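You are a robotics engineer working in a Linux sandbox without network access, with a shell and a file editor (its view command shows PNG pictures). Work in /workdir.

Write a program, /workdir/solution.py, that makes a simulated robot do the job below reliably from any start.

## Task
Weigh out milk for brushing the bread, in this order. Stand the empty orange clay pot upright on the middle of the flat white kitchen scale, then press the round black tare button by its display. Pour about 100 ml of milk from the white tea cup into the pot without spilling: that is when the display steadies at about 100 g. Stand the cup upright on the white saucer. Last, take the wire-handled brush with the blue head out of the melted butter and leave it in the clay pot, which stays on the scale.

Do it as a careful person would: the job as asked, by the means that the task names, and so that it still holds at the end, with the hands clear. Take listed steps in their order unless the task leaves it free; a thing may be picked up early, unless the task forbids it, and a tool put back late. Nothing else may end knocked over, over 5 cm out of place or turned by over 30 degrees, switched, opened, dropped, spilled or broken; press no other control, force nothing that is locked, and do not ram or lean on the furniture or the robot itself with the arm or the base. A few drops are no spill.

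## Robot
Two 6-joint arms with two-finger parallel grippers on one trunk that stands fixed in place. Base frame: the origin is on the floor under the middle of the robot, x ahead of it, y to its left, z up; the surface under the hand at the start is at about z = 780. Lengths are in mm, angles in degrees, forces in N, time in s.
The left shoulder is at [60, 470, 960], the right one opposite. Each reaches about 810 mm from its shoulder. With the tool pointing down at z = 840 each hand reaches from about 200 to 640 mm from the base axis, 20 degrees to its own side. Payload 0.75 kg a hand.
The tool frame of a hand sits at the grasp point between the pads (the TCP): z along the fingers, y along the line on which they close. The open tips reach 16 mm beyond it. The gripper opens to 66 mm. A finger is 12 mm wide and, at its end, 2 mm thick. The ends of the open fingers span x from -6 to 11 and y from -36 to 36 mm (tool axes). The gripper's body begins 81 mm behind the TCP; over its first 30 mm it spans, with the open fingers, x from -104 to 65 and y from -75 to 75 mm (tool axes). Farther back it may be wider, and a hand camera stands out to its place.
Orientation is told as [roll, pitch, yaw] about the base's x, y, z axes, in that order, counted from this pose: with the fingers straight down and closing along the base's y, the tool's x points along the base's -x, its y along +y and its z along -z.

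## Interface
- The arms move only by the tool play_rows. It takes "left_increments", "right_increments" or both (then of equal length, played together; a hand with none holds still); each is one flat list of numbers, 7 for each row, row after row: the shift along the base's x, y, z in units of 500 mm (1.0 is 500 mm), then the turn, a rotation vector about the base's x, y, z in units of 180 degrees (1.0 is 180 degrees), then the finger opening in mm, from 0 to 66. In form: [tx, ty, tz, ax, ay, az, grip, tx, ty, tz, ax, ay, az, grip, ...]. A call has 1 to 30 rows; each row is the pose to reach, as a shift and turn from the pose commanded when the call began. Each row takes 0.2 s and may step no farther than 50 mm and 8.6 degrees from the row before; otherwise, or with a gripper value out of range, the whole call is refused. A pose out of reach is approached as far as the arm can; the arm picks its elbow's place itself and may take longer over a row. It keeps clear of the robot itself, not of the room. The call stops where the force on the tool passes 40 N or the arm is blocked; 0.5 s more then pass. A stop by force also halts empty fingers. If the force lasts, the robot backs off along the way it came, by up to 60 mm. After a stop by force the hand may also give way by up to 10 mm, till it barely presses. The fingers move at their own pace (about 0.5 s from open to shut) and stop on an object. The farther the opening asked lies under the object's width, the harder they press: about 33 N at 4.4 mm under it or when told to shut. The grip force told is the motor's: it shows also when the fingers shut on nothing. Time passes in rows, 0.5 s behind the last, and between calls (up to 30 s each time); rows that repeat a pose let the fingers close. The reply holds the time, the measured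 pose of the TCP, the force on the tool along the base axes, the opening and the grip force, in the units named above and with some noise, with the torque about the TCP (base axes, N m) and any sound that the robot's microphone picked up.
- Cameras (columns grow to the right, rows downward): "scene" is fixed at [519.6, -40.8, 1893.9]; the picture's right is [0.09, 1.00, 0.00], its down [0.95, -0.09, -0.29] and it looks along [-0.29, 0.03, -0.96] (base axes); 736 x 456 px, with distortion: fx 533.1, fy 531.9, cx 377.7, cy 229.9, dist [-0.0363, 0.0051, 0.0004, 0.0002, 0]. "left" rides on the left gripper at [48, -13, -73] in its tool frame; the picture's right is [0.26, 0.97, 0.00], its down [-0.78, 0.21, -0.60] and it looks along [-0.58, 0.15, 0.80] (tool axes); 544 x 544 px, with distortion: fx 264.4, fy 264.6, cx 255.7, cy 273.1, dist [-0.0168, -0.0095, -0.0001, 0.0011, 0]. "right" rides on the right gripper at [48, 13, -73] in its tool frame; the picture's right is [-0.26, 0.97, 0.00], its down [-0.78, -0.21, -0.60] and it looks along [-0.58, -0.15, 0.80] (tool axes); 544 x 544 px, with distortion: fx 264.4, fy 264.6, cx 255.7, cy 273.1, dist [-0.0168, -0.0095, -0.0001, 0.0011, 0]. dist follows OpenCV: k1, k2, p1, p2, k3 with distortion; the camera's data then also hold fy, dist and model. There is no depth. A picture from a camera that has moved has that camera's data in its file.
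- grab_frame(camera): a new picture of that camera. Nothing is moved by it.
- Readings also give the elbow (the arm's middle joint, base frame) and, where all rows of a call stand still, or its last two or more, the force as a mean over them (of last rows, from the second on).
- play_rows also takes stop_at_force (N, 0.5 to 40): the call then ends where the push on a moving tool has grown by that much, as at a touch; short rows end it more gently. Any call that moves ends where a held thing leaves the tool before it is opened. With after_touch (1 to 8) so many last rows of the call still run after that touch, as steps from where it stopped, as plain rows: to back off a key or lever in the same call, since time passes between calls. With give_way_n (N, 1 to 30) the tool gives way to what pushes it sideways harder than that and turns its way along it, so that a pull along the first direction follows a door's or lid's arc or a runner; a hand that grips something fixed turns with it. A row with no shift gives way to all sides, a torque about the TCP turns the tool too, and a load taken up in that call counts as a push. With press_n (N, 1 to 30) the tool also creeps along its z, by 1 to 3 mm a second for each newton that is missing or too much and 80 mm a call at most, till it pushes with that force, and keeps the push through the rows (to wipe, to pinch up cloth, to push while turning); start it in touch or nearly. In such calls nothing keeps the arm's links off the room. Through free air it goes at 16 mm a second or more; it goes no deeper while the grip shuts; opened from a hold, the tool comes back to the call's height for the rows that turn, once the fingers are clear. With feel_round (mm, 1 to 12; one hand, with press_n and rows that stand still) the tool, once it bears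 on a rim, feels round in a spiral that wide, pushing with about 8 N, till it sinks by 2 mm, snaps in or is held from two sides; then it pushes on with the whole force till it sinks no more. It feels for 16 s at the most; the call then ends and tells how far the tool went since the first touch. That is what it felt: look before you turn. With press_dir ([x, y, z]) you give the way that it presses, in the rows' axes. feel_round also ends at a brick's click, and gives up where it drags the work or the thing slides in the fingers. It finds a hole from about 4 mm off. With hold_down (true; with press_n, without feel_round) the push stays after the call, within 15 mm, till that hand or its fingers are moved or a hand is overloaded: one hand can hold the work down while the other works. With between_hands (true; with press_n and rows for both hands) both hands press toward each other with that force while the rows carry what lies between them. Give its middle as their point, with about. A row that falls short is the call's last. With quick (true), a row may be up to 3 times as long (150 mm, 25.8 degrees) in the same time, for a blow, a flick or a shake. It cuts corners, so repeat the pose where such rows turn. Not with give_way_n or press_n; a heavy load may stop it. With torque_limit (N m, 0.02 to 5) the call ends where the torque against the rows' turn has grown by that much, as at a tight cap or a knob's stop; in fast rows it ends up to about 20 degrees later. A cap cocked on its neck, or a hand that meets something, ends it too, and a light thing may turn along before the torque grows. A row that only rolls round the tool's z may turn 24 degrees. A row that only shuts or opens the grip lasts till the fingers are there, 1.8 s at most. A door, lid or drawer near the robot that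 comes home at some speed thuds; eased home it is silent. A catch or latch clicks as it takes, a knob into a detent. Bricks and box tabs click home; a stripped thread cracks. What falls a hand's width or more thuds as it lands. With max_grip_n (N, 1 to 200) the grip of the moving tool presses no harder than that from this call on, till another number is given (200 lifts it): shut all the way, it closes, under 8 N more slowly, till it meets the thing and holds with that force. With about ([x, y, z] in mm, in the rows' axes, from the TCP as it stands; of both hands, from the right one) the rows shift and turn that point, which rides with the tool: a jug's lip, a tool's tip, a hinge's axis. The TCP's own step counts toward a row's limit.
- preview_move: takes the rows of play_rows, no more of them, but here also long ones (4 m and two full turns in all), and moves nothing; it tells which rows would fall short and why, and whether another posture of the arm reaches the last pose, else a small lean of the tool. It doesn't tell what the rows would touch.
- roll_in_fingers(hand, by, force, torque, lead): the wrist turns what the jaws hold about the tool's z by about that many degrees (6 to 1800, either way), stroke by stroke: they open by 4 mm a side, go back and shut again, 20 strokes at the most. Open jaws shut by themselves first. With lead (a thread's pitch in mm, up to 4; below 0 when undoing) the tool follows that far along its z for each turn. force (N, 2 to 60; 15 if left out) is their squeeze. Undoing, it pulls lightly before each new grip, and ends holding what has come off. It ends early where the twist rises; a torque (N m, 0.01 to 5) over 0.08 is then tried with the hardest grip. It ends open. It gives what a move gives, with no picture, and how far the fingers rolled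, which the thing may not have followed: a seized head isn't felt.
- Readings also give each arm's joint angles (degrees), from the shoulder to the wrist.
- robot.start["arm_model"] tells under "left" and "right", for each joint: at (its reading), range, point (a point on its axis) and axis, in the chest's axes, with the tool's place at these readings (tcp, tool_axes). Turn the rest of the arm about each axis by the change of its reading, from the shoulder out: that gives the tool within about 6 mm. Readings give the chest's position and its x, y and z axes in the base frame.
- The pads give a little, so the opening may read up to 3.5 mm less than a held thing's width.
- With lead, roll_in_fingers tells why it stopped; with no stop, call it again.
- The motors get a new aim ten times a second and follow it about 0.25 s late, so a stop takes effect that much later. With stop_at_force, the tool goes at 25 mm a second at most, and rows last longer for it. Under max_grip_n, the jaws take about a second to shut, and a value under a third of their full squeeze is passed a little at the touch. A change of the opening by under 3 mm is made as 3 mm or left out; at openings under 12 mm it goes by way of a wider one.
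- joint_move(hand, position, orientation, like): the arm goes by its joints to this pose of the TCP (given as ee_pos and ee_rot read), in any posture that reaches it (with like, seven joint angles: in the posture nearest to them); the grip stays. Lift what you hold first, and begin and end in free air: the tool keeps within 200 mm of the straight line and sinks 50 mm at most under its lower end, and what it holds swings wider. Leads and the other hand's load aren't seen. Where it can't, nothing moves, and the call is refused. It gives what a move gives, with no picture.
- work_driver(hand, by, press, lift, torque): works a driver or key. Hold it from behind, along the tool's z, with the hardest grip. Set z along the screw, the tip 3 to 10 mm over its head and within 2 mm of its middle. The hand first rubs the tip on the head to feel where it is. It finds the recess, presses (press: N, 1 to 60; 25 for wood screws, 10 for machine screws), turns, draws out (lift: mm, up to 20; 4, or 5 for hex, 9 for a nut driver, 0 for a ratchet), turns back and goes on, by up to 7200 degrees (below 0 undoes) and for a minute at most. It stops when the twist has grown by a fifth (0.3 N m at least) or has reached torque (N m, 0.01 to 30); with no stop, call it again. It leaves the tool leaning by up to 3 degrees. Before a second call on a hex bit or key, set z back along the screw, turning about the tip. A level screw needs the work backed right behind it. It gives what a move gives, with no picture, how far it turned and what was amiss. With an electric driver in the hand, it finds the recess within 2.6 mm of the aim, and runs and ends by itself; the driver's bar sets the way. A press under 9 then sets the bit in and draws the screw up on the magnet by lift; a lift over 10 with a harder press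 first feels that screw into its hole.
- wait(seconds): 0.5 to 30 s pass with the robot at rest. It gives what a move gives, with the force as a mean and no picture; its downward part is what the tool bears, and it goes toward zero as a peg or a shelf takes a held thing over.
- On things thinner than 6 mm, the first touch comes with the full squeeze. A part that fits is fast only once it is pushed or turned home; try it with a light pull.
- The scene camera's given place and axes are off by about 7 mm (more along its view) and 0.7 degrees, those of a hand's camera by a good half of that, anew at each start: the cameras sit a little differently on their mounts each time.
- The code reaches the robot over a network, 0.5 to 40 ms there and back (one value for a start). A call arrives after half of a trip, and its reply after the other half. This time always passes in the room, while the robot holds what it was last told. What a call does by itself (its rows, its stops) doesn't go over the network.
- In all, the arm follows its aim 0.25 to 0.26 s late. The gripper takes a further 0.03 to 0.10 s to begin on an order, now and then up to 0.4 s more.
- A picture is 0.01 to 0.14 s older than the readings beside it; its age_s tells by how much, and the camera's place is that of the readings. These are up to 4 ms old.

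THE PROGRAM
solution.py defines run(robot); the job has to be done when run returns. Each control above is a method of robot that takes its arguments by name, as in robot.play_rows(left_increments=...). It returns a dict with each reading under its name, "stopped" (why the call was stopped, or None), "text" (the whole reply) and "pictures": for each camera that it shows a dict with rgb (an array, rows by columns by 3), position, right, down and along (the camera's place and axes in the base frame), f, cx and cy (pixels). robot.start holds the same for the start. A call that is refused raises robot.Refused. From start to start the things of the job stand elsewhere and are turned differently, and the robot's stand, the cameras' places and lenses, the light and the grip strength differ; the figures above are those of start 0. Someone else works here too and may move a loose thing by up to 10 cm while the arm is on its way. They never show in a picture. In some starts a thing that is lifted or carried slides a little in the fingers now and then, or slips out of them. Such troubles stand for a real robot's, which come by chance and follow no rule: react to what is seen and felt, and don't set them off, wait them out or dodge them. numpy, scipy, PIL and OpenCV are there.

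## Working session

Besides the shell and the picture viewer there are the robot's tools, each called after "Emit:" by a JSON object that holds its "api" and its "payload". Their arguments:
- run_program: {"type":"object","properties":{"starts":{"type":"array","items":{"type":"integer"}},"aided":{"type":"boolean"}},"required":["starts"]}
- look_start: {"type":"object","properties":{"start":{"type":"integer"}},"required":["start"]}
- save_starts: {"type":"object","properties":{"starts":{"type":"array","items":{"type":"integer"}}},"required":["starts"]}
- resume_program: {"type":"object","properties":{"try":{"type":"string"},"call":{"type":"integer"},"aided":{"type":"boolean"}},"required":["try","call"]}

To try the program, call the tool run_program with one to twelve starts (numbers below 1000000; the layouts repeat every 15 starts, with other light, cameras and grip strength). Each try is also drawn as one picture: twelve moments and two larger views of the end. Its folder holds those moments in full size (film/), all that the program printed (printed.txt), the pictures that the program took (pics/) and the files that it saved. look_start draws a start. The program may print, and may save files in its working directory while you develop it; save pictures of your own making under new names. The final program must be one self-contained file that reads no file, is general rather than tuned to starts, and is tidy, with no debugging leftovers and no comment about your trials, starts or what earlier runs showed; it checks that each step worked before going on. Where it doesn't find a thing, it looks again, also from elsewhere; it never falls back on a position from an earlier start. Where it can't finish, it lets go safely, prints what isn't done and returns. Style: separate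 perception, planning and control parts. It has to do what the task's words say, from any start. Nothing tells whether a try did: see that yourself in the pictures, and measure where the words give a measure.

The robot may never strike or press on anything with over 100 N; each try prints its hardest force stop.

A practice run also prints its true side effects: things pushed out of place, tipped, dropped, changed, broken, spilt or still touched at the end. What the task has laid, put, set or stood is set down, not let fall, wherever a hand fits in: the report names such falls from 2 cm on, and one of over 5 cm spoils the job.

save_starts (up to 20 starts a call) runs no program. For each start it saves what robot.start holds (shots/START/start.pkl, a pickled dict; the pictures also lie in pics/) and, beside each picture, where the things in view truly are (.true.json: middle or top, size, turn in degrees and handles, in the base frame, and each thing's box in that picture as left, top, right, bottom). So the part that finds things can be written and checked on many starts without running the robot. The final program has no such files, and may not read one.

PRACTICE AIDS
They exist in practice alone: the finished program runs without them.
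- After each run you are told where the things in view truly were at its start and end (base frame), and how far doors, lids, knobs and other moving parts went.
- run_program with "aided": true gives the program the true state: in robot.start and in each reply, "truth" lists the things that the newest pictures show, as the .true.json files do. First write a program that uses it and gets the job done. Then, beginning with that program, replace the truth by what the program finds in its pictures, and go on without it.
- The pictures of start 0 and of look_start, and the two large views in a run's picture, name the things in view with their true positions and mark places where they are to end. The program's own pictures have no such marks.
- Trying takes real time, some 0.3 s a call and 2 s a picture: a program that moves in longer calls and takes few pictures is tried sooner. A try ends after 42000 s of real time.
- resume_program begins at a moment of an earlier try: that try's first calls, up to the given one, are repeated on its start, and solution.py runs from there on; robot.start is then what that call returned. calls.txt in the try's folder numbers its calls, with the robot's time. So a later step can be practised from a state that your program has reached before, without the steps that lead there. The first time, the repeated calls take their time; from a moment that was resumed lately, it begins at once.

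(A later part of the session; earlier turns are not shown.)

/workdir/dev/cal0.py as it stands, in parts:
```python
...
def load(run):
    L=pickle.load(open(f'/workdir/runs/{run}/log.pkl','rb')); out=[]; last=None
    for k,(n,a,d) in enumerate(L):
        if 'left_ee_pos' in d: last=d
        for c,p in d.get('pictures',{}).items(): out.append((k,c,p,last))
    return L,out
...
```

```bash
cd /workdir && ls -la . src dev runs && cat src/a_head.py src/b_geom.py src/e_ctrl.py
```

```text
.:
total 52
drwxr-xr-x  9 agent agent  4096 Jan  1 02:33 .
drwxr-xr-x 22 root  root   4096 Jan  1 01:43 ..
drwxr-xr-x  2 agent agent  4096 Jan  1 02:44 dev
drwxr-xr-x  2 agent agent  4096 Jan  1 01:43 pics
drwxr-xr-x  5 agent agent  4096 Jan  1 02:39 runs
drwxr-xr-x 22 agent agent  4096 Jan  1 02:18 shots
-rw-r--r--  1 agent agent 14868 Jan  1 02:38 solution.py
drwxr-xr-x  2 agent agent  4096 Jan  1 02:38 src
drwxr-xr-x  3 agent agent  4096 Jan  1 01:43 start0
drwxr-xr-x  2 agent agent  4096 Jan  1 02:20 view

dev:
total 23736
drwxr-xr-x 2 agent agent     4096 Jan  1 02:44 .
drwxr-xr-x 9 agent agent     4096 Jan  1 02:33 ..
-rw-r--r-- 1 agent agent     1963 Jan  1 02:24 cal0.py
-rw-r--r-- 1 agent agent     5772 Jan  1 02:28 cal1.py
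-rw-r--r-- 1 agent agent     1706 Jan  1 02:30 cal2.py
-rw-r--r-- 1 agent agent 24224395 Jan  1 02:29 cal_002_start0.pkl
-rw-r--r-- 1 agent agent     1327 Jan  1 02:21 e1.py
-rw-r--r-- 1 agent agent     4059 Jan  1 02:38 e2.py
-rw-r--r-- 1 agent agent     1331 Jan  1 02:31 kin.py
-rw-r--r-- 1 agent agent      675 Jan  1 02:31 lag.py
-rw-r--r-- 1 agent agent     1102 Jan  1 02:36 lag2.py
-rw-r--r-- 1 agent agent      995 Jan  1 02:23 mont.py
-rw-r--r-- 1 agent agent     1170 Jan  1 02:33 rec.py
-rw-r--r-- 1 agent agent     1468 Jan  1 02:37 t1.py
-rw-r--r-- 1 agent agent     2726 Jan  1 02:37 t2.py
-rw-r--r-- 1 agent agent      771 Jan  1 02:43 t3.py
-rw-r--r-- 1 agent agent     1727 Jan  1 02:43 t4.py
-rw-r--r-- 1 agent agent     1868 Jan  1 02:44 t5.py
-rw-r--r-- 1 agent agent     2236 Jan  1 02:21 xlib.py

runs:
total 20
drwxr-xr-x 5 agent agent 4096 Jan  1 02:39 .
drwxr-xr-x 9 agent agent 4096 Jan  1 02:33 ..
drwxr-xr-x 4 agent agent 4096 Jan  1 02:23 002_start0
drwxr-xr-x 4 agent agent 4096 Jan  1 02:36 003_start0
drwxr-xr-x 4 agent agent 4096 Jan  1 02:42 004_start0

src:
total 28
drwxr-xr-x 2 agent agent 4096 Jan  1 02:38 .
drwxr-xr-x 9 agent agent 4096 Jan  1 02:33 ..
-rw-r--r-- 1 agent agent  382 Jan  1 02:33 a_head.py
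-rw-r--r-- 1 agent agent 4895 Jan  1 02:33 b_geom.py
-rw-r--r-- 1 agent agent 4362 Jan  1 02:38 e_ctrl.py
"""Weigh out 100 g of milk into the clay pot and leave the basting brush in it.

Parts: geometry, perception, planning, control and the job itself.
Lengths are in mm, angles in degrees, weights in g.
"""
from dataclasses import dataclass

import cv2
import numpy as np
from scipy import ndimage
from scipy.optimize import least_squares
from scipy.spatial.transform import Rotation


# =============================================================================
# Geometry
# =============================================================================

X, Y, Z = np.eye(3)


def turn(vector):
    """The rotation matrix of a rotation vector."""
    return Rotation.from_rotvec(vector, degrees=True).as_matrix()


def turn_of(matrix):
    """The rotation vector of a rotation matrix."""
    return Rotation.from_matrix(matrix).as_rotvec(degrees=True)


def heading(azimuth):
    """The level unit vector (or vectors) with this azimuth."""
    a = np.radians(azimuth)
    return np.stack([np.cos(a), np.sin(a), np.zeros_like(a)], axis=-1)


def azimuth_of(vector):
    return float(np.degrees(np.arctan2(vector[1], vector[0])))


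def wrap(angle):
    return (angle + 180.0) % 360.0 - 180.0


def unit(vector):
    return vector / (np.linalg.norm(vector, axis=-1, keepdims=True) + 1e-12)


def level_distance(a, b):
    return float(np.hypot(a[0] - b[0], a[1] - b[1]))


class Pose:
    """A rigid placement: position p and axes R (as columns)."""

    def __init__(self, p=(0.0, 0.0, 0.0), R=None):
        self.p = np.array(p, float)
        self.R = np.eye(3) if R is None else np.array(R, float)

    def __matmul__(self, other):
        return Pose(self.p + self.R @ other.p, self.R @ other.R)

    def __call__(self, points):
        return np.asarray(points, float) @ self.R.T + self.p

    def inverse(self):
        return Pose(-self.R.T @ self.p, self.R.T)

    def shifted(self, shift):
        return Pose(self.p + shift, self.R)

    def nudged(self, six):
        """Shifted by six[:3] and turned about its own origin by six[3:]."""
        return Pose(self.p + six[:3], turn(six[3:]) @ self.R)

    def toward(self, other, share):
        return self.nudged(share * self.gap_to(other))

    def gap_to(self, other):
        return np.r_[other.p - self.p, turn_of(other.R @ self.R.T)]

    @property
    def yaw(self):
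        return azimuth_of(self.R[:, 0])

    @property
    def lean(self):
        """The angle between its z axis and the vertical."""
        return float(np.degrees(np.arccos(np.clip(self.R[2, 2], -1.0, 1.0))))


def upright(p, yaw=0.0):
    return Pose(p, turn(yaw * Z))


FINGERS_DOWN = np.diag([-1.0, 1.0, -1.0])


def fingers_down(p, yaw=0.0):
    return Pose(p, turn(yaw * Z) @ FINGERS_DOWN)


class Linkage:
    """An arm's kinematics: swing, shoulder, elbow and a roll-pitch-roll wrist."""

    FLANGE = np.array([[0.0, 0.0, 1.0], [0.0, 1.0, 0.0], [-1.0, 0.0, 0.0]])

    def __init__(self, model, chest):
        points = np.array(model["point"]) + chest
        self.shoulder, elbow, wrist = points[1], points[3], points[5]
        upper = elbow - self.shoulder
        self.lengths = (np.linalg.norm(upper), np.linalg.norm(wrist - elbow),
                        np.linalg.norm(np.array(model["tcp"]) + chest - wrist))
        outward = heading(azimuth_of(wrist - self.shoulder))
        self.crank = np.degrees(np.arctan2(upper @ outward, upper[2])) - model["at"][1]
        self.limits = np.array(model["range"])[[0, 1, 3, 4, 5, 6]]

    def forearm_axes(self, q):
        return Rotation.from_euler("ZY", [q[0], q[1] + q[2] - 90.0], degrees=True).as_matrix()

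    def elbow(self, q):
        slope = np.radians(q[1] + self.crank)
        return self.shoulder + self.lengths[0] * (np.sin(slope) * heading(q[0]) + np.cos(slope) * Z)

    def pose(self, q):
        forearm = self.forearm_axes(q)
        R = forearm @ Rotation.from_euler("XYX", q[3:], degrees=True).as_matrix() @ self.FLANGE
        return Pose(self.elbow(q) + self.lengths[1] * forearm[:, 0] + self.lengths[2] * R[:, 2], R)

    def wrist(self, pose):
        return pose.p - self.lengths[2] * pose.R[:, 2]

    def joints(self, pose):
        """The elbow-up joint angles that come nearest to the pose."""
        upper, fore, _ = self.lengths
        arm = self.wrist(pose) - self.shoulder
        span = np.clip(np.linalg.norm(arm), 50.0, upper + fore - 0.1)
        rise = np.degrees(np.arctan2(arm[2], np.hypot(arm[0], arm[1])))
        at_shoulder = np.degrees(np.arccos((upper ** 2 + span ** 2 - fore ** 2) / (2 * upper * span)))
        at_wrist = np.degrees(np.arccos((fore ** 2 + span ** 2 - upper ** 2) / (2 * fore * span)))
        shoulder = 90.0 - rise - at_shoulder - self.crank
        q = [azimuth_of(arm), shoulder, 90.0 - rise + at_wrist - shoulder]
        hand = self.forearm_axes(q).T @ pose.R @ self.FLANGE.T
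        return np.r_[q, Rotation.from_matrix(hand).as_euler("XYX", degrees=True)]

    def margin(self, pose):
        """How far the pose is from being out of reach, in mm or degrees; below 0 it is."""
        q = self.joints(pose)
        spare = sum(self.lengths[:2]) - np.linalg.norm(self.wrist(pose) - self.shoulder)
        return float(min(spare, (q - self.limits[:, 0]).min(), (self.limits[:, 1] - q).min(), q[4] - 10.0))


# =============================================================================
# Control
# =============================================================================

ROW_TIME = 0.2
OPEN, SHUT = 66.0, 0.0
# How far each joint's command runs ahead before friction lets the joint follow.
JOINT_SLACK = np.array([0.07, 0.55, 0.2, 0.1, 0.12, 0.1])


class Halted(Exception):
    """A move ended early: by force, by a block, or because the load left the fingers."""


class Arm:
    """Moves one arm to poses as its motors read them."""

    def __init__(self, robot, side):
        self.robot, self.side = robot, side
        self.reading = robot.start
        self.linkage = Linkage(robot.start["arm_model"][side], np.array(robot.start["chest position"]))
        self.grip = float(self.width)
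        self.slack = np.zeros(6)

    @property
    def pose(self):
        angles = self.reading[self.side + "_ee_rot"]
        R = Rotation.from_euler("xyz", angles, degrees=True).as_matrix() @ FINGERS_DOWN
        return Pose(self.reading[self.side + "_ee_pos"], R)

    @property
    def width(self):
        return self.reading[self.side + "_grip_width"]

    def play(self, steps, **options):
        """Plays rows given as shifts and turns from the present command."""
        rows = np.c_[np.array(steps) / [500, 500, 500, 180, 180, 180], np.full(len(steps), self.grip)]
        self.reading = self.robot.play_rows(**{self.side + "_increments": rows.ravel().tolist()}, **options)
        if self.reading["stopped"]:
            self.slack = np.zeros(6)
            raise Halted(self.reading["stopped"])

    def follow(self, poses, **options):
        """Goes through the poses, one a row, taking up the joints' slack on the way."""
        link = self.linkage
        anchor = link.joints(self.pose)
        command = link.pose(anchor + self.slack)
        aim, steps = self.slack.copy(), []
        for pose in poses:
            q = link.joints(pose)
            moved = np.abs(q - anchor) > 0.08
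            aim[moved] = (JOINT_SLACK * np.sign(q - anchor))[moved]
            anchor[moved] = q[moved]
            self.slack = self.slack + np.clip(aim - self.slack, -JOINT_SLACK * 0.7, JOINT_SLACK * 0.7)
            offset = link.pose(q).gap_to(link.pose(q + self.slack))
            steps.append(command.gap_to(pose.nudged(offset)))
        self.play(steps, **options)

    def between(self, start, end, share):
        """A pose on the straight way; a wide turn goes the way round that the wrist allows."""
        pose = start.toward(end, share)
        a, b = self.linkage.joints(start), self.linkage.joints(end)
        if np.abs(a - b).max() > 90.0:
            pose.R = self.linkage.pose(a + share * (b - a)).R
        return pose

    def move(self, *goals, speed=140.0, turn_speed=28.0, **options):
        """Goes through the goals, starting and ending softly."""
        poses = [self.pose, *goals]
        times = [0.0]
        for a, b in zip(poses, poses[1:]):
            angle = 2 * np.linalg.norm(a.gap_to(self.between(a, b, 0.5))[3:])
            times.append(times[-1] + max(np.linalg.norm(b.p - a.p) / speed, angle / turn_speed, 0.01))

        def at(time):
            k = min(np.searchsorted(times, time, side="right"), len(goals))
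            return self.between(poses[k - 1], poses[k], (time - times[k - 1]) / (times[k] - times[k - 1]))

        legs = int(np.ceil(times[-1] / (25 * ROW_TIME)))
        rows = int(np.ceil(times[-1] / legs / ROW_TIME)) + 3
        pace = np.minimum(np.minimum(np.arange(1, rows + 1), np.arange(rows, 0, -1)), 4)
        shares = np.r_[np.cumsum(pace) / pace.sum(), 1.0]
        for leg in range(legs):
            self.follow([at((leg + s) / legs * times[-1]) for s in shares], **options)

    def settle(self, goal, within=1.2, tries=4):
        """Corrects what the soft joints left short; tells the distance that remains."""
        for _ in range(tries):
            gap = self.pose.gap_to(goal)
            if np.linalg.norm(gap[:3]) < within and np.linalg.norm(gap[3:]) < 0.8:
                break
            self.move(goal, speed=60.0)
        return float(np.linalg.norm(goal.p - self.pose.p))

        self.grip = float(opening)
        self.play(np.zeros((4, 6)))

    def wait(self, seconds):
        self.reading = self.robot.wait(seconds=seconds)
```

```bash
cd /workdir && cat dev/rec.py dev/e2.py dev/mont.py dev/t2.py dev/t5.py dev/cal0.py dev/cal1.py
```

```text
import pickle
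class Rec:
    """development wrapper: logs every call"""
    def __init__(s,r):
        s.r=r; s.start=r.start; s.Refused=r.Refused; s.log=[('start',{},r.start)]; s.truth={}; s.upd(r.start)
    def upd(s,d):
        for t in d.get('truth',[]) or []:
            if t['name']=='saucer' and 'top' not in t: continue
            s.truth[t['name']]=t
    def __getattr__(s,n):
        def f(**k):
            d=getattr(s.r,n)(**k); s.log.append((n,k,d)); s.upd(d)
            if d.get('stopped'): print('STOPPED',len(s.log)-1,d['stopped'])
            for l in d['text'].split('\n'):
                if not l.startswith(('left_','right_','time_s','chest','taken','left joints','right joints')): print('TEXT',len(s.log)-1,l)
            return d
        return f
    def save(s): pickle.dump(s.log,open('log.pkl','wb'))
def rep(a,goal=None,tag=''):
    d=a.reading;h=a.side
    print(tag,h,'#%d'%(len(a.robot.log)-1),'t',d['time_s'],'p',a.pose.p,'' if goal is None else 'err %s'%(-a.pose.gap_to(goal)).round(1),'F',d[h+'_force'],'T',d[h+'_wrist_torque'],'w',d[h+'_grip_width'],d[h+'_finger_force'])
np.set_printoptions(suppress=True,precision=1,linewidth=200)
def run(robot):
    r=Rec(robot); L=Arm(r,'left'); R=Arm(r,'right'); T=r.truth
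    def go(a,g,tag='',settle=True,**k):
        n=len(r.log); a.move(g,**k); e=(-a.pose.gap_to(g)).round(1)
        if settle: a.settle(g)
        rep(a,g,tag+(' first %s n%d'%(e[:3],len(r.log)-n) if settle else ''))
    def pic(c): r.grab_frame(camera=c)
    def tr(n): print('   truth',[T[n].get(k) for k in('name','centre','yaw','tilt','foot_top_z','now')])
    try:
        go(R,fingers_down([300,-330,1020],30),'park',False)
        pan=np.array(T['kitchen scale pan']['top'])
        az=azimuth_of(L.linkage.shoulder-pan)
        yaw=az-90
        for k in range(2):
            pot=np.array(T['clay pot']['centre'])
            g=fingers_down(np.r_[pot[:2],843-8]+56*heading(az),yaw)
            go(L,g.shifted(70*Z),'hover',k); pic('left')
        go(L,g,'down',speed=60); pic('left')
        L.set_grip(0); rep(L,g,'shut'); pic('left')
        go(L,g.shifted(45*Z),'lift',speed=50); pic('left'); tr('clay pot')
        e=fingers_down(np.r_[pan[:2],861-8]+56*heading(az),yaw)
        go(L,e.shifted(27*Z),'over',speed=80); pic('left'); pic('scene'); tr('clay pot')
        for dz in (12,8,4,0,-3):
            go(L,e.shifted(dz*Z),'lower',False,speed=30)
        pic('left'); tr('clay pot')
        L.set_grip(40); rep(L,e,'open')
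        go(L,e.shifted(70*Z),'up',False); L.set_grip(66); pic('left'); tr('clay pot')
        go(L,fingers_down([280,280,1000],-30),'park',False)
        b=np.array(T['kitchen scale tare button']['handles'][0])
        g=fingers_down(b+16*Z,30)
        go(R,g.shifted(90*Z),'btn',False); pic('right'); R.set_grip(0)
        go(R,g.shifted(15*Z),'btn'); pic('right')
        for dz in (5,0,-3,-3):
            go(R,g.shifted(dz*Z),'press',False,speed=30); 
        go(R,g.shifted(90*Z),'up',False); R.set_grip(66); pic('right')
        c=T['tea cup']; cup=np.r_[c['centre'][:2],865]-18*heading(c['yaw'])
        HOLD=Pose([0,41,-8],np.diag([1.,-1,-1]))
        h=max(range(150,281,10),key=lambda h:min(R.linkage.margin(upright(cup,c['yaw']-h)@HOLD),30)-abs(h-200)*.05)
        print('h',h)
        C=upright(cup,c['yaw']-h); g=C@HOLD
        go(R,g.shifted(70*Z),'hover'); pic('right')
        go(R,g,'down',speed=60); pic('right')
        R.set_grip(0); rep(R,g,'shut'); pic('right')
        go(R,g.shifted(30*Z),'lift',speed=50); pic('right'); tr('tea cup')
        disp=b+[-53,0,-3]
        d=unit(np.array([.6,.1,-.8])); xx=np.array([-.7,-.5,-.6]); xx=unit(xx-d*(xx@d))
        RL=np.c_[xx,np.cross(d,xx),d]; cam=disp+[-178,5,138]
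        psi=262
        def pour(th,back=12):
            lipz=861+14+min(85*np.cos(np.radians(th)),(55-back)/np.tan(np.radians(max(th,1))))
            return upright(np.r_[pan[:2],lipz]-back*heading(psi),psi)@Pose(R=turn(th*Y))@Pose([-43,0,0])@HOLD
        s=upright(np.r_[pan[:2],965]+100*heading(psi),psi)@HOLD
        go(R,upright(cup+100*Z,C.yaw)@HOLD,'rise',False,speed=60)
        go(R,s,'near',False,speed=70); pic('right'); tr('tea cup')
        go(R,pour(27),'tilt',speed=50,turn_speed=10); pic('right'); tr('tea cup')
        W=Pose(cam-RL@[48,-13,-73],RL)
        go(L,W.shifted([-20,120,40]),'prewatch',False);go(L,W,'watch',False); pic('left'); pic('scene')
        for th in range(30,72,2):
            g=pour(th); go(R,g,'th %d'%th,False,speed=50,turn_speed=5); pic('left'); R.wait(2.5); pic('left'); tr('tea cup')
            if th%10==0: pic('right')
        R.move(pour(50),pour(27),speed=50,turn_speed=15); pic('left')
        go(L,W.shifted([-20,120,40]),'prewatch',False); go(L,fingers_down([280,280,1000],-30),'park',False)
        go(R,s,'near',False,speed=70); pic('right'); tr('tea cup')
        sa=np.array(T['saucer']['top'])
        e=upright(sa+85*Z,psi-30)@HOLD
        go(R,e.shifted(50*Z),'saucer',speed=80); pic('right')
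        for dz in (12,8,4,0,-3):
            go(R,e.shifted(dz*Z),'lower',False,speed=30)
        pic('right'); tr('tea cup')
        R.set_grip(40); go(R,e.shifted(100*Z),'up',False); R.set_grip(66); pic('right'); tr('tea cup')
    finally: r.save()
import sys,cv2,numpy as np,glob,os
def mont(files,out='/workdir/view/a.png',cols=3,scale=1.0,crop=None):
    ims=[]
    for f in files:
        i=cv2.imread(f) if isinstance(f,str) else f
        if crop: i=i[crop[1]:crop[3],crop[0]:crop[2]]
        if scale!=1: i=cv2.resize(i,None,fx=scale,fy=scale,interpolation=cv2.INTER_AREA if scale<1 else cv2.INTER_CUBIC)
        i=i.copy()
        if isinstance(f,str): cv2.putText(i,os.path.basename(f)[:-4],(5,18),0,.6,(0,0,255),2)
        ims.append(i)
    H=max(i.shape[0] for i in ims);W=max(i.shape[1] for i in ims)
    rows=(len(ims)+cols-1)//cols
    o=np.zeros((H*rows,W*cols,3),np.uint8)
    for k,i in enumerate(ims): o[k//cols*H:k//cols*H+i.shape[0],k%cols*W:k%cols*W+i.shape[1]]=i
    cv2.imwrite(out,o)
if __name__=='__main__':
    d=sys.argv[1]; out=sys.argv[2]; cols=int(sys.argv[3]); sc=float(sys.argv[4])
    fs=[]
    for a in sys.argv[5:]: fs+=sorted(glob.glob(f'{d}/pics/{a}*.png'))
    mont(fs,'/workdir/view/'+out+'.png',cols,sc)
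from lag2 import *
from scipy.optimize import minimize
S=pickle.load(open('../shots/0/start.pkl','rb'))
KL,KR=[Linkage(S['arm_model'][h],np.array(S['chest position'])) for h in('left','right')]
def balls(K,pose,w):
    B=[]
    for s in(-1,1): B+=[(2,s*(w/2+2),5,13),(0,s*(w/2+6),-25,20),(0,s*(w/2+10),-55,28)]
    B+=[(0,y,-95,36) for y in(-48,-16,16,48)]+[(50,0,-85,28),(-82,0,-108,34),(-45,0,-120,30),(0,0,-135,45),(0,0,-170,48)]
    B=np.array(B,float); q=K.joints(pose); e=K.elbow(q); wr=K.wrist(pose)
    return np.r_[np.c_[pose(B[:,:3]),B[:,3]],[np.r_[wr+(e-wr)*f,58 if f<.4 else 42] for f in np.linspace(0,1,7)]]
def gap(A,B): return (np.linalg.norm(A[:,None,:3]-B[None,:,:3],axis=2)-A[:,None,3]-B[None,:,3]).min()
def pour(pan,psi,th,pin,back=12):
    lipz=861+12+min(85*np.cos(np.radians(th)),(55-back)/np.tan(np.radians(max(th,1))))
    C=upright(np.r_[pan[:2],lipz]-back*heading(psi),psi)@Pose(R=turn(th*Y))@Pose([-43,0,0])
    return C,C@upright([0,0,0],pin-90)@Pose([0,41,-8],np.diag([1.,-1,-1]))
CAM=Pose([48,-13,-73],Rotation.from_matrix(np.array([[.26,.97,0],[-.78,.21,-.6],[-.58,.15,.8]]).T).as_matrix())
def segdist(a,b,B):
    d=b-a; t=np.clip((B[:,:3]-a)@d/(d@d),0,1); return (np.linalg.norm(a+t[:,None]*d-B[:,:3],axis=1)-B[:,3]).min()
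if __name__=='__main__':
 for sc in[(360,0),(360,50),(410,0),(410,-50),(360,-50)]:
  pan=np.array([sc[0],sc[1]+18,798.]); disp=np.array([sc[0]+2,sc[1]-86,798.])
  for psi,pin in[(262,90),(275,90),(262,135)]:
    RB=[];mg=[]
    for th in(25,35,45,55,65,75):
        C,T=pour(pan,psi,th,pin); RB+=[balls(KR,T,4),np.c_[C([[0,0,-20],[0,0,-55],[-60,0,-40]]),[48,50,30]]]; mg.append(KR.margin(T))
    RB=np.concatenate(RB); PB=np.array([np.r_[pan+[0,0,50]+40*heading(a),24] for a in range(0,360,30)])
    def ev(v):
        T=fingers_down(v[:3]).nudged(np.r_[0,0,0,v[3:]]); B=balls(KL,T,66); c=T@CAM; d=c.inverse()(disp); u=264*d[:2]/d[2]+[256,273]
        los=unit(c.p-disp); dist=np.linalg.norm(d)
        res=264/dist*np.sqrt(np.sqrt(1-los[0]**2)*np.sqrt(1-los[1]**2))
        con=np.array([gap(B,RB)-35,gap(B,PB)-25,(B[:,2]-B[:,3]).min()-860,KL.margin(T)-15,min(segdist(c.p,disp+[s,8,0],np.r_[RB,PB]) for s in(-28,28))-8,u[1]-60,(170-u[1]),u[0]-90,440-u[0]])
        return res,con,c,u,T
    best=None; rs=np.random.RandomState(0)
    for t in range(3):
        v=np.r_[disp+[-100,60,120],rs.randn(3)*15+[-30,-20,0]]
        r=minimize(lambda v:-ev(v)[0]*50+np.maximum(-ev(v)[1],0).sum(),v,method='Powell',options=dict(maxfev=700))
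        if best is None or r.fun<best.fun: best=r
    res,con,c,u,T=ev(best.x)
    print(sc,psi,pin,'R margin',np.round(mg),'res %.2f'%res,'cam',c.p-disp,'u',u,'z',T.R[:,2].round(2),'x',T.R[:,0].round(2),'con',con[:5].round(),flush=True)
from t2 import *
def pour(pan,psi,th,beta,back=6):
    lipz=861+14+min(85*np.cos(np.radians(th)),(55-back)/np.tan(np.radians(max(th,1))))
    C=upright(np.r_[pan[:2],lipz]-back*heading(psi),psi)@Pose(R=turn(th*Y))@Pose([-43,0,0])
    return C,C@Pose([0,41,-15],turn(beta*Y)@np.diag([1.,-1,-1]))
for sc in[(360,50),(410,0),(360,-50),(410,50)]:
  pan=np.array([sc[0],sc[1]+18,798.]); disp=np.array([sc[0]+2,sc[1]-86,798.])
  for psi,beta in[(245,0),(255,0),(255,10),(265,10),(265,20),(275,20)]:
    RB=[];mg=[];Q=[]
    for th in(38,45,52,59,66,73):
        C,T=pour(pan,psi,th,beta); RB+=[balls(KR,T,4),np.c_[C([[0,0,-20],[0,0,-55],[-60,0,-40]]),[48,50,30]]]; mg.append(np.linalg.norm(KR.wrist(T)-KR.shoulder)); Q.append(KR.joints(T))
    Q=np.array(Q); PB=np.array([np.r_[pan+[0,0,55]+52*heading(a),9] for a in range(0,360,15)])
    gp=[gap(b,PB) for b in RB[::2]]; RB=np.concatenate(RB)
    def ev(v):
        T=fingers_down(v[:3]).nudged(np.r_[0,0,0,v[3:]]); B=balls(KL,T,66); c=T@CAM; d=c.inverse()(disp); u=264*d[:2]/d[2]+[256,273]
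        los=unit(c.p-disp); dist=np.linalg.norm(d)
        res=264/dist*np.sqrt(np.sqrt(1-los[0]**2)*np.sqrt(1-los[1]**2))
        con=np.array([gap(B,RB)-35,gap(B,PB)-25,(B[:,2]-B[:,3]).min()-860,KL.margin(T)-15,min(segdist(c.p,disp+[s,8,0],np.r_[RB,PB]) for s in(-28,28))-8,u[1]-60,(170-u[1]),u[0]-90,440-u[0]])
        return res,con,c,u,T
    best=None; rs=np.random.RandomState(0)
    for t in range(2):
        v=np.r_[disp+[-110,30,110],rs.randn(3)*10+[0,-35,30]]
        r=minimize(lambda v:-ev(v)[0]*50+np.maximum(-ev(v)[1],0).sum(),v,method='Powell',options=dict(maxfev=600))
        if best is None or r.fun<best.fun: best=r
    res,con,c,u,T=ev(best.x)
    print(sc,psi,beta,'span',np.round(mg[:3]),'bend',Q[:,4].min().round(),'potgap',np.round(gp[-3:]),'res %.2f'%res,'cam',c.p-disp,'con',con.min().round(),flush=True)
import pickle,numpy as np,cv2
from scipy.spatial.transform import Rotation as Rot
from scipy.optimize import least_squares
from scipy import ndimage as ni
from mont import mont
def load(run):
    L=pickle.load(open(f'/workdir/runs/{run}/log.pkl','rb')); out=[]; last=None
    for k,(n,a,d) in enumerate(L):
        if 'left_ee_pos' in d: last=d
        for c,p in d.get('pictures',{}).items(): out.append((k,c,p,last))
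    return L,out
def proj(p,X,R=None,t=None):
    if R is None: R=np.array([p['right'],p['down'],p['along']]).T; t=np.array(p['position'])
    Y=(X-t)@R; z=np.maximum(Y[:,2],1); x=Y[:,0]/z;y=Y[:,1]/z; r2=np.minimum(x*x+y*y,3); k1,k2,p1,p2,k3=p['dist']
    s=1+k1*r2+k2*r2*r2
    return np.c_[p['f']*(x*s+2*p1*x*y+p2*(r2+2*x*x))+p['cx'],p['fy']*(y*s+p1*(r2+2*y*y)+2*p2*x*y)+p['cy']]
def circ(c,r,z,n=60):
    a=np.arange(n)*2*np.pi/n; return np.c_[c[0]+r*np.cos(a),c[1]+r*np.sin(a),np.full(n,z)]
def rrect(c,hx,hy,r,z,step=6):
    P=[]
    for k,(sx,sy) in enumerate([(1,1),(-1,1),(-1,-1),(1,-1)]):
        for a in np.linspace(0,np.pi/2,8)+k*np.pi/2: P.append([c[0]+sx*(hx-r)+r*np.cos(a),c[1]+sy*(hy-r)+r*np.sin(a)])
    P=np.array(P+[P[0]]); s=np.r_[0,np.cumsum(np.linalg.norm(np.diff(P,axis=0),axis=1))]
    u=np.linspace(0,s[-1],int(s[-1]/step),endpoint=False)
    return np.c_[np.interp(u,s,P[:,0]),np.interp(u,s,P[:,1]),np.full(len(u),z)]
if __name__=='__main__':
    L,P=load('002_start0')
    M=[circ((272,298),59,843),circ((322,-221),43,865),circ((377,-440),70,796),rrect((360,0),85,110,18,798),circ((415,-86),7,801,12),circ((480,220),38,823)]
    ims=[]
    for k,c,p,l in P:
        im=p['rgb'][:,:,::-1].copy()
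        for m in M:
            for u in proj(p,m): 
                if abs(u).max()<2000: cv2.circle(im,tuple(int(round(v)) for v in u),1,(0,255,0),-1)
        cv2.putText(im,str(k),(5,20),0,.8,(0,0,255),2)
        if c!='scene': ims.append(im)
    mont([ims[i] for i in (0,2,3,5,6,8,9,11,20,21,22,25)],cols=4,scale=.75)
from cal0 import *
import sys
R0=np.diag([-1.,1,-1])
def rpy(r): return Rot.from_euler('xyz',r,degrees=True).as_matrix()@R0
# bundle adjustment from SIFT matches + edges of known things
def fingermask(ims):
    m=np.max([i.astype(int)[...,0] for i in ims],axis=0)
    return m
def contours(T,g):
    cup=T['tea cup']; a=np.radians(cup['yaw']); cc=np.array(cup['centre'][:2])-g['cupoff']*np.array([np.cos(a),np.sin(a)])
    sc=np.array(T['kitchen scale']['centre'][:2]); b=T['kitchen scale tare button']['centre']
    return [('pot',circ(T['clay pot']['centre'],g['potr'],g['potz'])),('cup',circ(cc,g['cupr'],g['cupz'])),('saucer',circ(T['saucer']['top'],g['saur'],g['sauz'])),
      ('scale',rrect(sc,g['hx'],g['hy'],g['cr'],g['scz'],step=6)[:120] if 0 else rr2(sc,g)),('button',circ(b,g['br'],800,16))]
def rr2(c,g):
    P=[];hx,hy,r=g['hx'],g['hy'],g['cr']
    C=[(1,1),(-1,1),(-1,-1),(1,-1)]
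    for k,(sx,sy) in enumerate(C):
        cc=np.array([c[0]+sx*(hx-r),c[1]+sy*(hy-r)]); 
        for a in np.linspace(0,np.pi/2,7)+k*np.pi/2: P.append(cc+r*np.array([np.cos(a),np.sin(a)]))
        nx,ny=C[(k+1)%4]; e=np.array([c[0]+nx*(hx-r),c[1]+ny*(hy-r)])+r*np.array([np.cos(a),np.sin(a)]); s=P[-1]
        for f in np.linspace(0,1,24)[1:-1]: P.append(s+(e-s)*f)
    P=np.array(P); return np.c_[P,np.full(len(P),g['scz'])]
G0=dict(cupoff=18,potr=59,potz=842,cupr=43,cupz=864.5,saur=70,sauz=796,hx=85,hy=110,cr=18,scz=797,br=7)
def chan(rgb,n):
    f=rgb.astype(np.float32)
    if n=='pot': return (f[...,0]-f[...,2])*1.5
    if n=='button': return -f.mean(2)
    return f.min(2)
def search(p,C,R,t,reach,fm):
    out=[]
    for n,X in C:
        I=cv2.GaussianBlur(chan(p['rgb'],n),(0,0),.8)
        U=proj(p,X,R,t); tn=np.roll(U,-1,0)-np.roll(U,1,0); N=np.c_[tn[:,1],-tn[:,0]]; N/=np.linalg.norm(N,axis=1)[:,None]+1e-9
        if np.sum(N*(U-U.mean(0)))<0: N=-N
        s=np.arange(-reach,reach+.01,.5); S=U[:,None]+N[:,None]*s[None,:,None]
        v=ni.map_coordinates(I,[S[...,1],S[...,0]],order=1,mode='nearest'); d=-(v[:,2:]-v[:,:-2]); k=d.argmax(1); i=np.arange(len(U))
        kk=np.clip(k,1,d.shape[1]-2); den=d[i,kk-1]-2*d[i,kk]+d[i,kk+1]; off=np.clip(np.where(den<0,.5*(d[i,kk-1]-d[i,kk+1])/np.minimum(den,-1e-6),0),-1,1)
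        E=U+N*(s[kk+1]+.5*off)[:,None]; H,W=I.shape
        Y=(X-t)@R
        ok=(d[i,k]>(25 if n!='cup' else 25))&(k==kk)&(E[:,0]>3)&(E[:,1]>3)&(E[:,0]<W-4)&(E[:,1]<H-4)&(Y[:,2]>20)&(np.hypot(Y[:,0],Y[:,1])<1.5*Y[:,2])
        Ei=np.clip(E.round().astype(int),0,[W-1,H-1]); ok&=~fm[Ei[:,1],Ei[:,0]]
        out.append((ok,E,N))
    return out
def pose(p,x):
    R=np.array([p['right'],p['down'],p['along']]).T; R=Rot.from_matrix(R).as_matrix(); return Rot.from_rotvec(np.radians(x[:3])).as_matrix()@R,np.array(p['position'])+x[3:]
def res(p,C,x,E):
    R,t=pose(p,x); return np.concatenate([np.sum((proj(p,X[ok],R,t)-e[ok])*N[ok],1) for (n,X),(ok,e,N) in zip(C,E)])
def study(run,g=G0,opt=False):
    L,P=load(run); T={t['name']:t for n,a,d in L[::-1] for t in d.get('truth',[]) if not(t['name']=='saucer' and 'top' not in t)}
    P=[v for v in P if v[1]!='scene' and v[3][v[1]+'_grip_width']>64]
    FM={}
    for c in('left','right'):
        st=np.array([v[2]['rgb'][...,0] for v in P if v[1]==c]).astype(np.float32); m=(np.percentile(st,90,axis=0)<np.percentile(st,50)*1.0)&(st.std(0)<25)
        m=cv2.morphologyEx(m.astype(np.uint8),cv2.MORPH_OPEN,np.ones((3,3))); FM[c]=cv2.dilate(m,np.ones((13,13)))>0
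    C=contours(T,g); XS=[];ES=[]
    for k,c,p,l in P:
        best=None
        rs=np.random.RandomState(0)
        for tr in range(6):
            x=np.zeros(6) if tr==0 else np.r_[rs.randn(3)*2,rs.randn(3)*4]
            for reach in(25,16,10,6,4,3):
                E=search(p,C,*pose(p,x),reach,FM[c])
                x=least_squares(lambda x:np.r_[res(p,C,x,E),x/np.array([4,4,4,15,15,15])*.5],x,loss='cauchy',f_scale=reach/6,max_nfev=12).x
            r=res(p,C,x,E); sc=np.sum(np.exp(-r*r/2))
            if best is None or sc>best[0]: best=(sc,x,E)
        XS.append(best[1]);ES.append(best[2])
    if opt:
        keys=['cupoff','potr','cupr','saur','sauz','cr','scz','br']
        for it in range(2):
            def f(v):
                gg=dict(g,**dict(zip(keys,v))); CC=contours(T,gg); X=v[len(keys):].reshape(-1,6)
                return np.concatenate([np.r_[res(q[2],CC,x,E),x/np.array([4,4,4,15,15,15])*.5] for q,x,E in zip(P,X,ES)])
            v=least_squares(f,np.r_[[g[k] for k in keys],np.ravel(XS)],loss='cauchy',f_scale=.5,max_nfev=12).x
            g=dict(g,**dict(zip(keys,v))); XS=v[len(keys):].reshape(-1,6); C=contours(T,g); print({k:round(float(v),1) for k,v in g.items()})
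            ES=[search(q[2],C,*pose(q[2],x),3,FM[q[1]]) for q,x in zip(P,XS)]
    ims=[];out=[]
    for (k,c,p,l),x,E in zip(P,XS,ES):
        r=res(p,C,x,E); J=np.array([(res(p,C,x+1e-3*e,E)-r)/1e-3 for e in np.eye(6)]).T; J=J[abs(r)<1]
        H=J.T@J/.3**2+np.diag(1/np.array([4,4,4,15,15,15.])**2); sd=np.sqrt(np.diag(np.linalg.inv(H)))
        R,t=pose(p,x); tcp=np.array(l[c+'_ee_pos']); dt=t+Rot.from_rotvec(np.radians(x[:3])).apply(tcp-p['position'])-tcp
        print(k,c,'tcp',tcp,'rot',np.round(l[c+'_ee_rot']),'dR',x[:3].round(1),'dTCP',dt.round(1),'n',(abs(r)<1).sum(),len(r),'sd',sd[:3].max().round(2),sd[3:].max().round(1))
        out.append(dict(k=k,c=c,l=l,x=x,H=H,R=R,t=t,p=p))
        im=p['rgb'][:,:,::-1].copy()
        for n,m in C:
            for u in proj(p,m,R,t):
                if abs(u).max()<2000: cv2.circle(im,tuple(int(round(v)) for v in u),1,(0,255,0),-1)
        cv2.putText(im,str(k),(5,20),0,.8,(0,0,255),2); ims.append(im)
    mont(ims[:25],cols=5,scale=.5)
    pickle.dump(out,open(f'/workdir/dev/cal_{run}.pkl','wb'))
if __name__=='__main__': study(sys.argv[1],opt=len(sys.argv)>2)
```

View /workdir/start0/pics/000_scene.png

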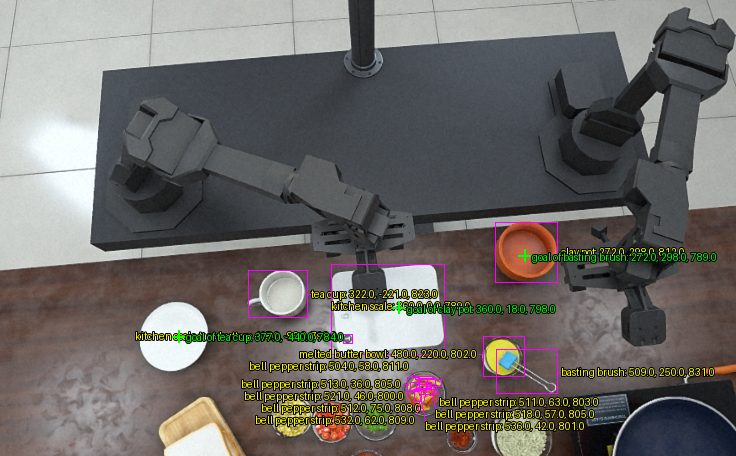

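```bash
cd /workdir && python3 - <<'E'
import pickle,json
d=json.load(open('shots/0/pics/000_scene.true.json'))
d=d if isinstance(d,list) else d.get('things',d)
for t in d:
    if any(k in t['name'] for k in('pot','cup','scale','saucer','brush','butter')): print(t)
E
cat runs/004_start0/printed.txt | cut -c1-220 | tail -32
```

```text
{'name': 'clay pot', 'centre': [272.0, 298.0, 812.0], 'size': [120.0, 117.0, 63.0], 'yaw': -71.0, 'tilt': 0, 'foot_top_z': [780.0, 843.0], 'box': [495, 222, 557, 282]}
{'name': 'kitchen scale pan', 'top': [360.0, 18.0, 798.0], 'size': [146.0, 140.0], 'yaw': 0.0}
{'name': 'kitchen scale tare button', 'centre': [415.0, -86.0, 799.0], 'handles': [[415.0, -86.0, 801.0]], 'moves': 'slides', 'axis': [0.0, 0.0, -1.0], 'now': -0.0, 'shut_open': [0.0, 2.0], 'box': [343, 334, 352, 343]}
{'name': 'tea cup', 'centre': [322.0, -221.0, 823.0], 'size': [122.0, 86.0, 85.0], 'yaw': -83.0, 'tilt': 0, 'foot_top_z': [780.0, 865.0], 'box': [248, 270, 307, 317]}
{'name': 'saucer', 'top': [377.0, -440.0, 784.0], 'size': [69.0, 69.0], 'yaw': 20.0}
{'name': 'basting brush', 'centre': [509.0, 250.0, 831.0], 'size': [148.0, 34.0, 9.0], 'yaw': 44.0, 'tilt': 36, 'foot_top_z': [784.0, 878.0], 'box': [496, 349, 557, 393]}
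{'name': 'kitchen scale', 'centre': [360.0, 0.0, 789.0], 'size': [170.0, 220.0, 18.0], 'yaw': 0.0, 'tilt': 0, 'foot_top_z': [780.0, 798.0], 'box': [331, 264, 444, 354]}
{'name': 'melted butter bowl', 'centre': [480.0, 220.0, 802.0], 'size': [77.0, 75.0, 43.0], 'yaw': -90.0, 'tilt': 0, 'foot_top_z': [780.0, 823.0], 'box': [483, 336, 524, 376]}
lift first [-2.2 -1.6 -9.9] n4 right #66 t 101.9 p [ 279.3 -200.   887.5] err [ 0.4  1.   0.5  0.2 -0.3 -0.2] F [6.1, 5.4, -1.1] T [-0.07, 0.28, -0.02] w 4.4 33.5
   truth ['tea cup', [319.0, -216.0, 840.0], -81.0, 5, [791.0, 889.0], None]
rise right #68 t 104.5 p [ 279.1 -200.1  955.6] err [ 0.2  0.9 -1.4 -0.5  0.2  0.2] F [0.2, 2.1, -13.8] T [0.27, -0.11, -0.02] w 4.6 33.2
near right #70 t 113.5 p [389.7 -86.6 954.5] err [ 3.   0.1 -2.5 -0.4  2.5 -0. ] F [-14.0, -16.0, -6.2] T [0.19, -0.35, -0.02] w 4.4 33.2
   truth ['tea cup', [345.0, -70.0, 913.0], 96.0, 2, [869.0, 957.0], None]
tilt first [ 1.1 -0.8 -6.5] n5 right #76 t 124.2 p [408.7  65.5 957.6] err [ 0.6 -0.2 -5.5 -0.4  0.2 -0.3] F [2.5, 1.9, -10.1] T [0.03, -0.09, 0.01] w 4.4 33.2
   truth ['tea cup', [371.0, 100.0, 926.0], 96.0, 27, [857.0, 996.0], None]
prewatch left #78 t 128.3 p [234.3  84.3 939.5] err [ 0.1  3.8 -2.7  1.7 -0.5  0.4] F [-1.2, 12.9, 0.9] T [0.27, 0.09, 0.25] w 66.0 0.1
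watch left #79 t 130.6 p [253.6 -40.3 899.1] err [-0.6 -0.8 -3.1  0.2 -0.3 -0.3] F [-2.9, 22.4, -0.7] T [-0.38, -0.07, -0.24] w 66.0 0.1
STOPPED 82 stopped in row 4 (right hand): the force on the tool passed its limit at 40 N (the readings are from after the stop); the commanded pose is now the measured one
TEXT 82 stops so far: 1, the hardest at 40 N
TEXT 82 stopped in row 4 (right hand): the force on the tool passed its limit at 40 N (the readings are from after the stop); the commanded pose is now the measured one
Traceback (most recent call last):
  File "solution.py", line 335, in run
    g=pour(th); go(R,g,'th %d'%th,False,speed=50,turn_speed=5); pic('left'); R.wait(2.5); pic('left'); tr('tea cup')
                ~~^^^^^^^^^^^^^^^^^^^^^^^^^^^^^^^^^^^^^^^^^^^^
  File "solution.py", line 280, in go
    n=len(r.log); a.move(g,**k); e=(-a.pose.gap_to(g)).round(1)
                  ~~~~~~^^^^^^^
  File "solution.py", line 237, in move
    self.follow([at((leg + s) / legs * times[-1]) for s in shares], **options)
    ~~~~~~~~~~~^^^^^^^^^^^^^^^^^^^^^^^^^^^^^^^^^^^^^^^^^^^^^^^^^^^^^^^^^^^^^^^
  File "solution.py", line 210, in follow
    self.play(steps, **options)
    ~~~~~~~~~^^^^^^^^^^^^^^^^^^
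  File "solution.py", line 194, in play
    raise Halted(self.reading["stopped"])
<run_path>.Halted: stopped in row 4 (right hand): the force on the tool passed its limit at 40 N (the readings are from after the stop); the commanded pose is now the measured one
```

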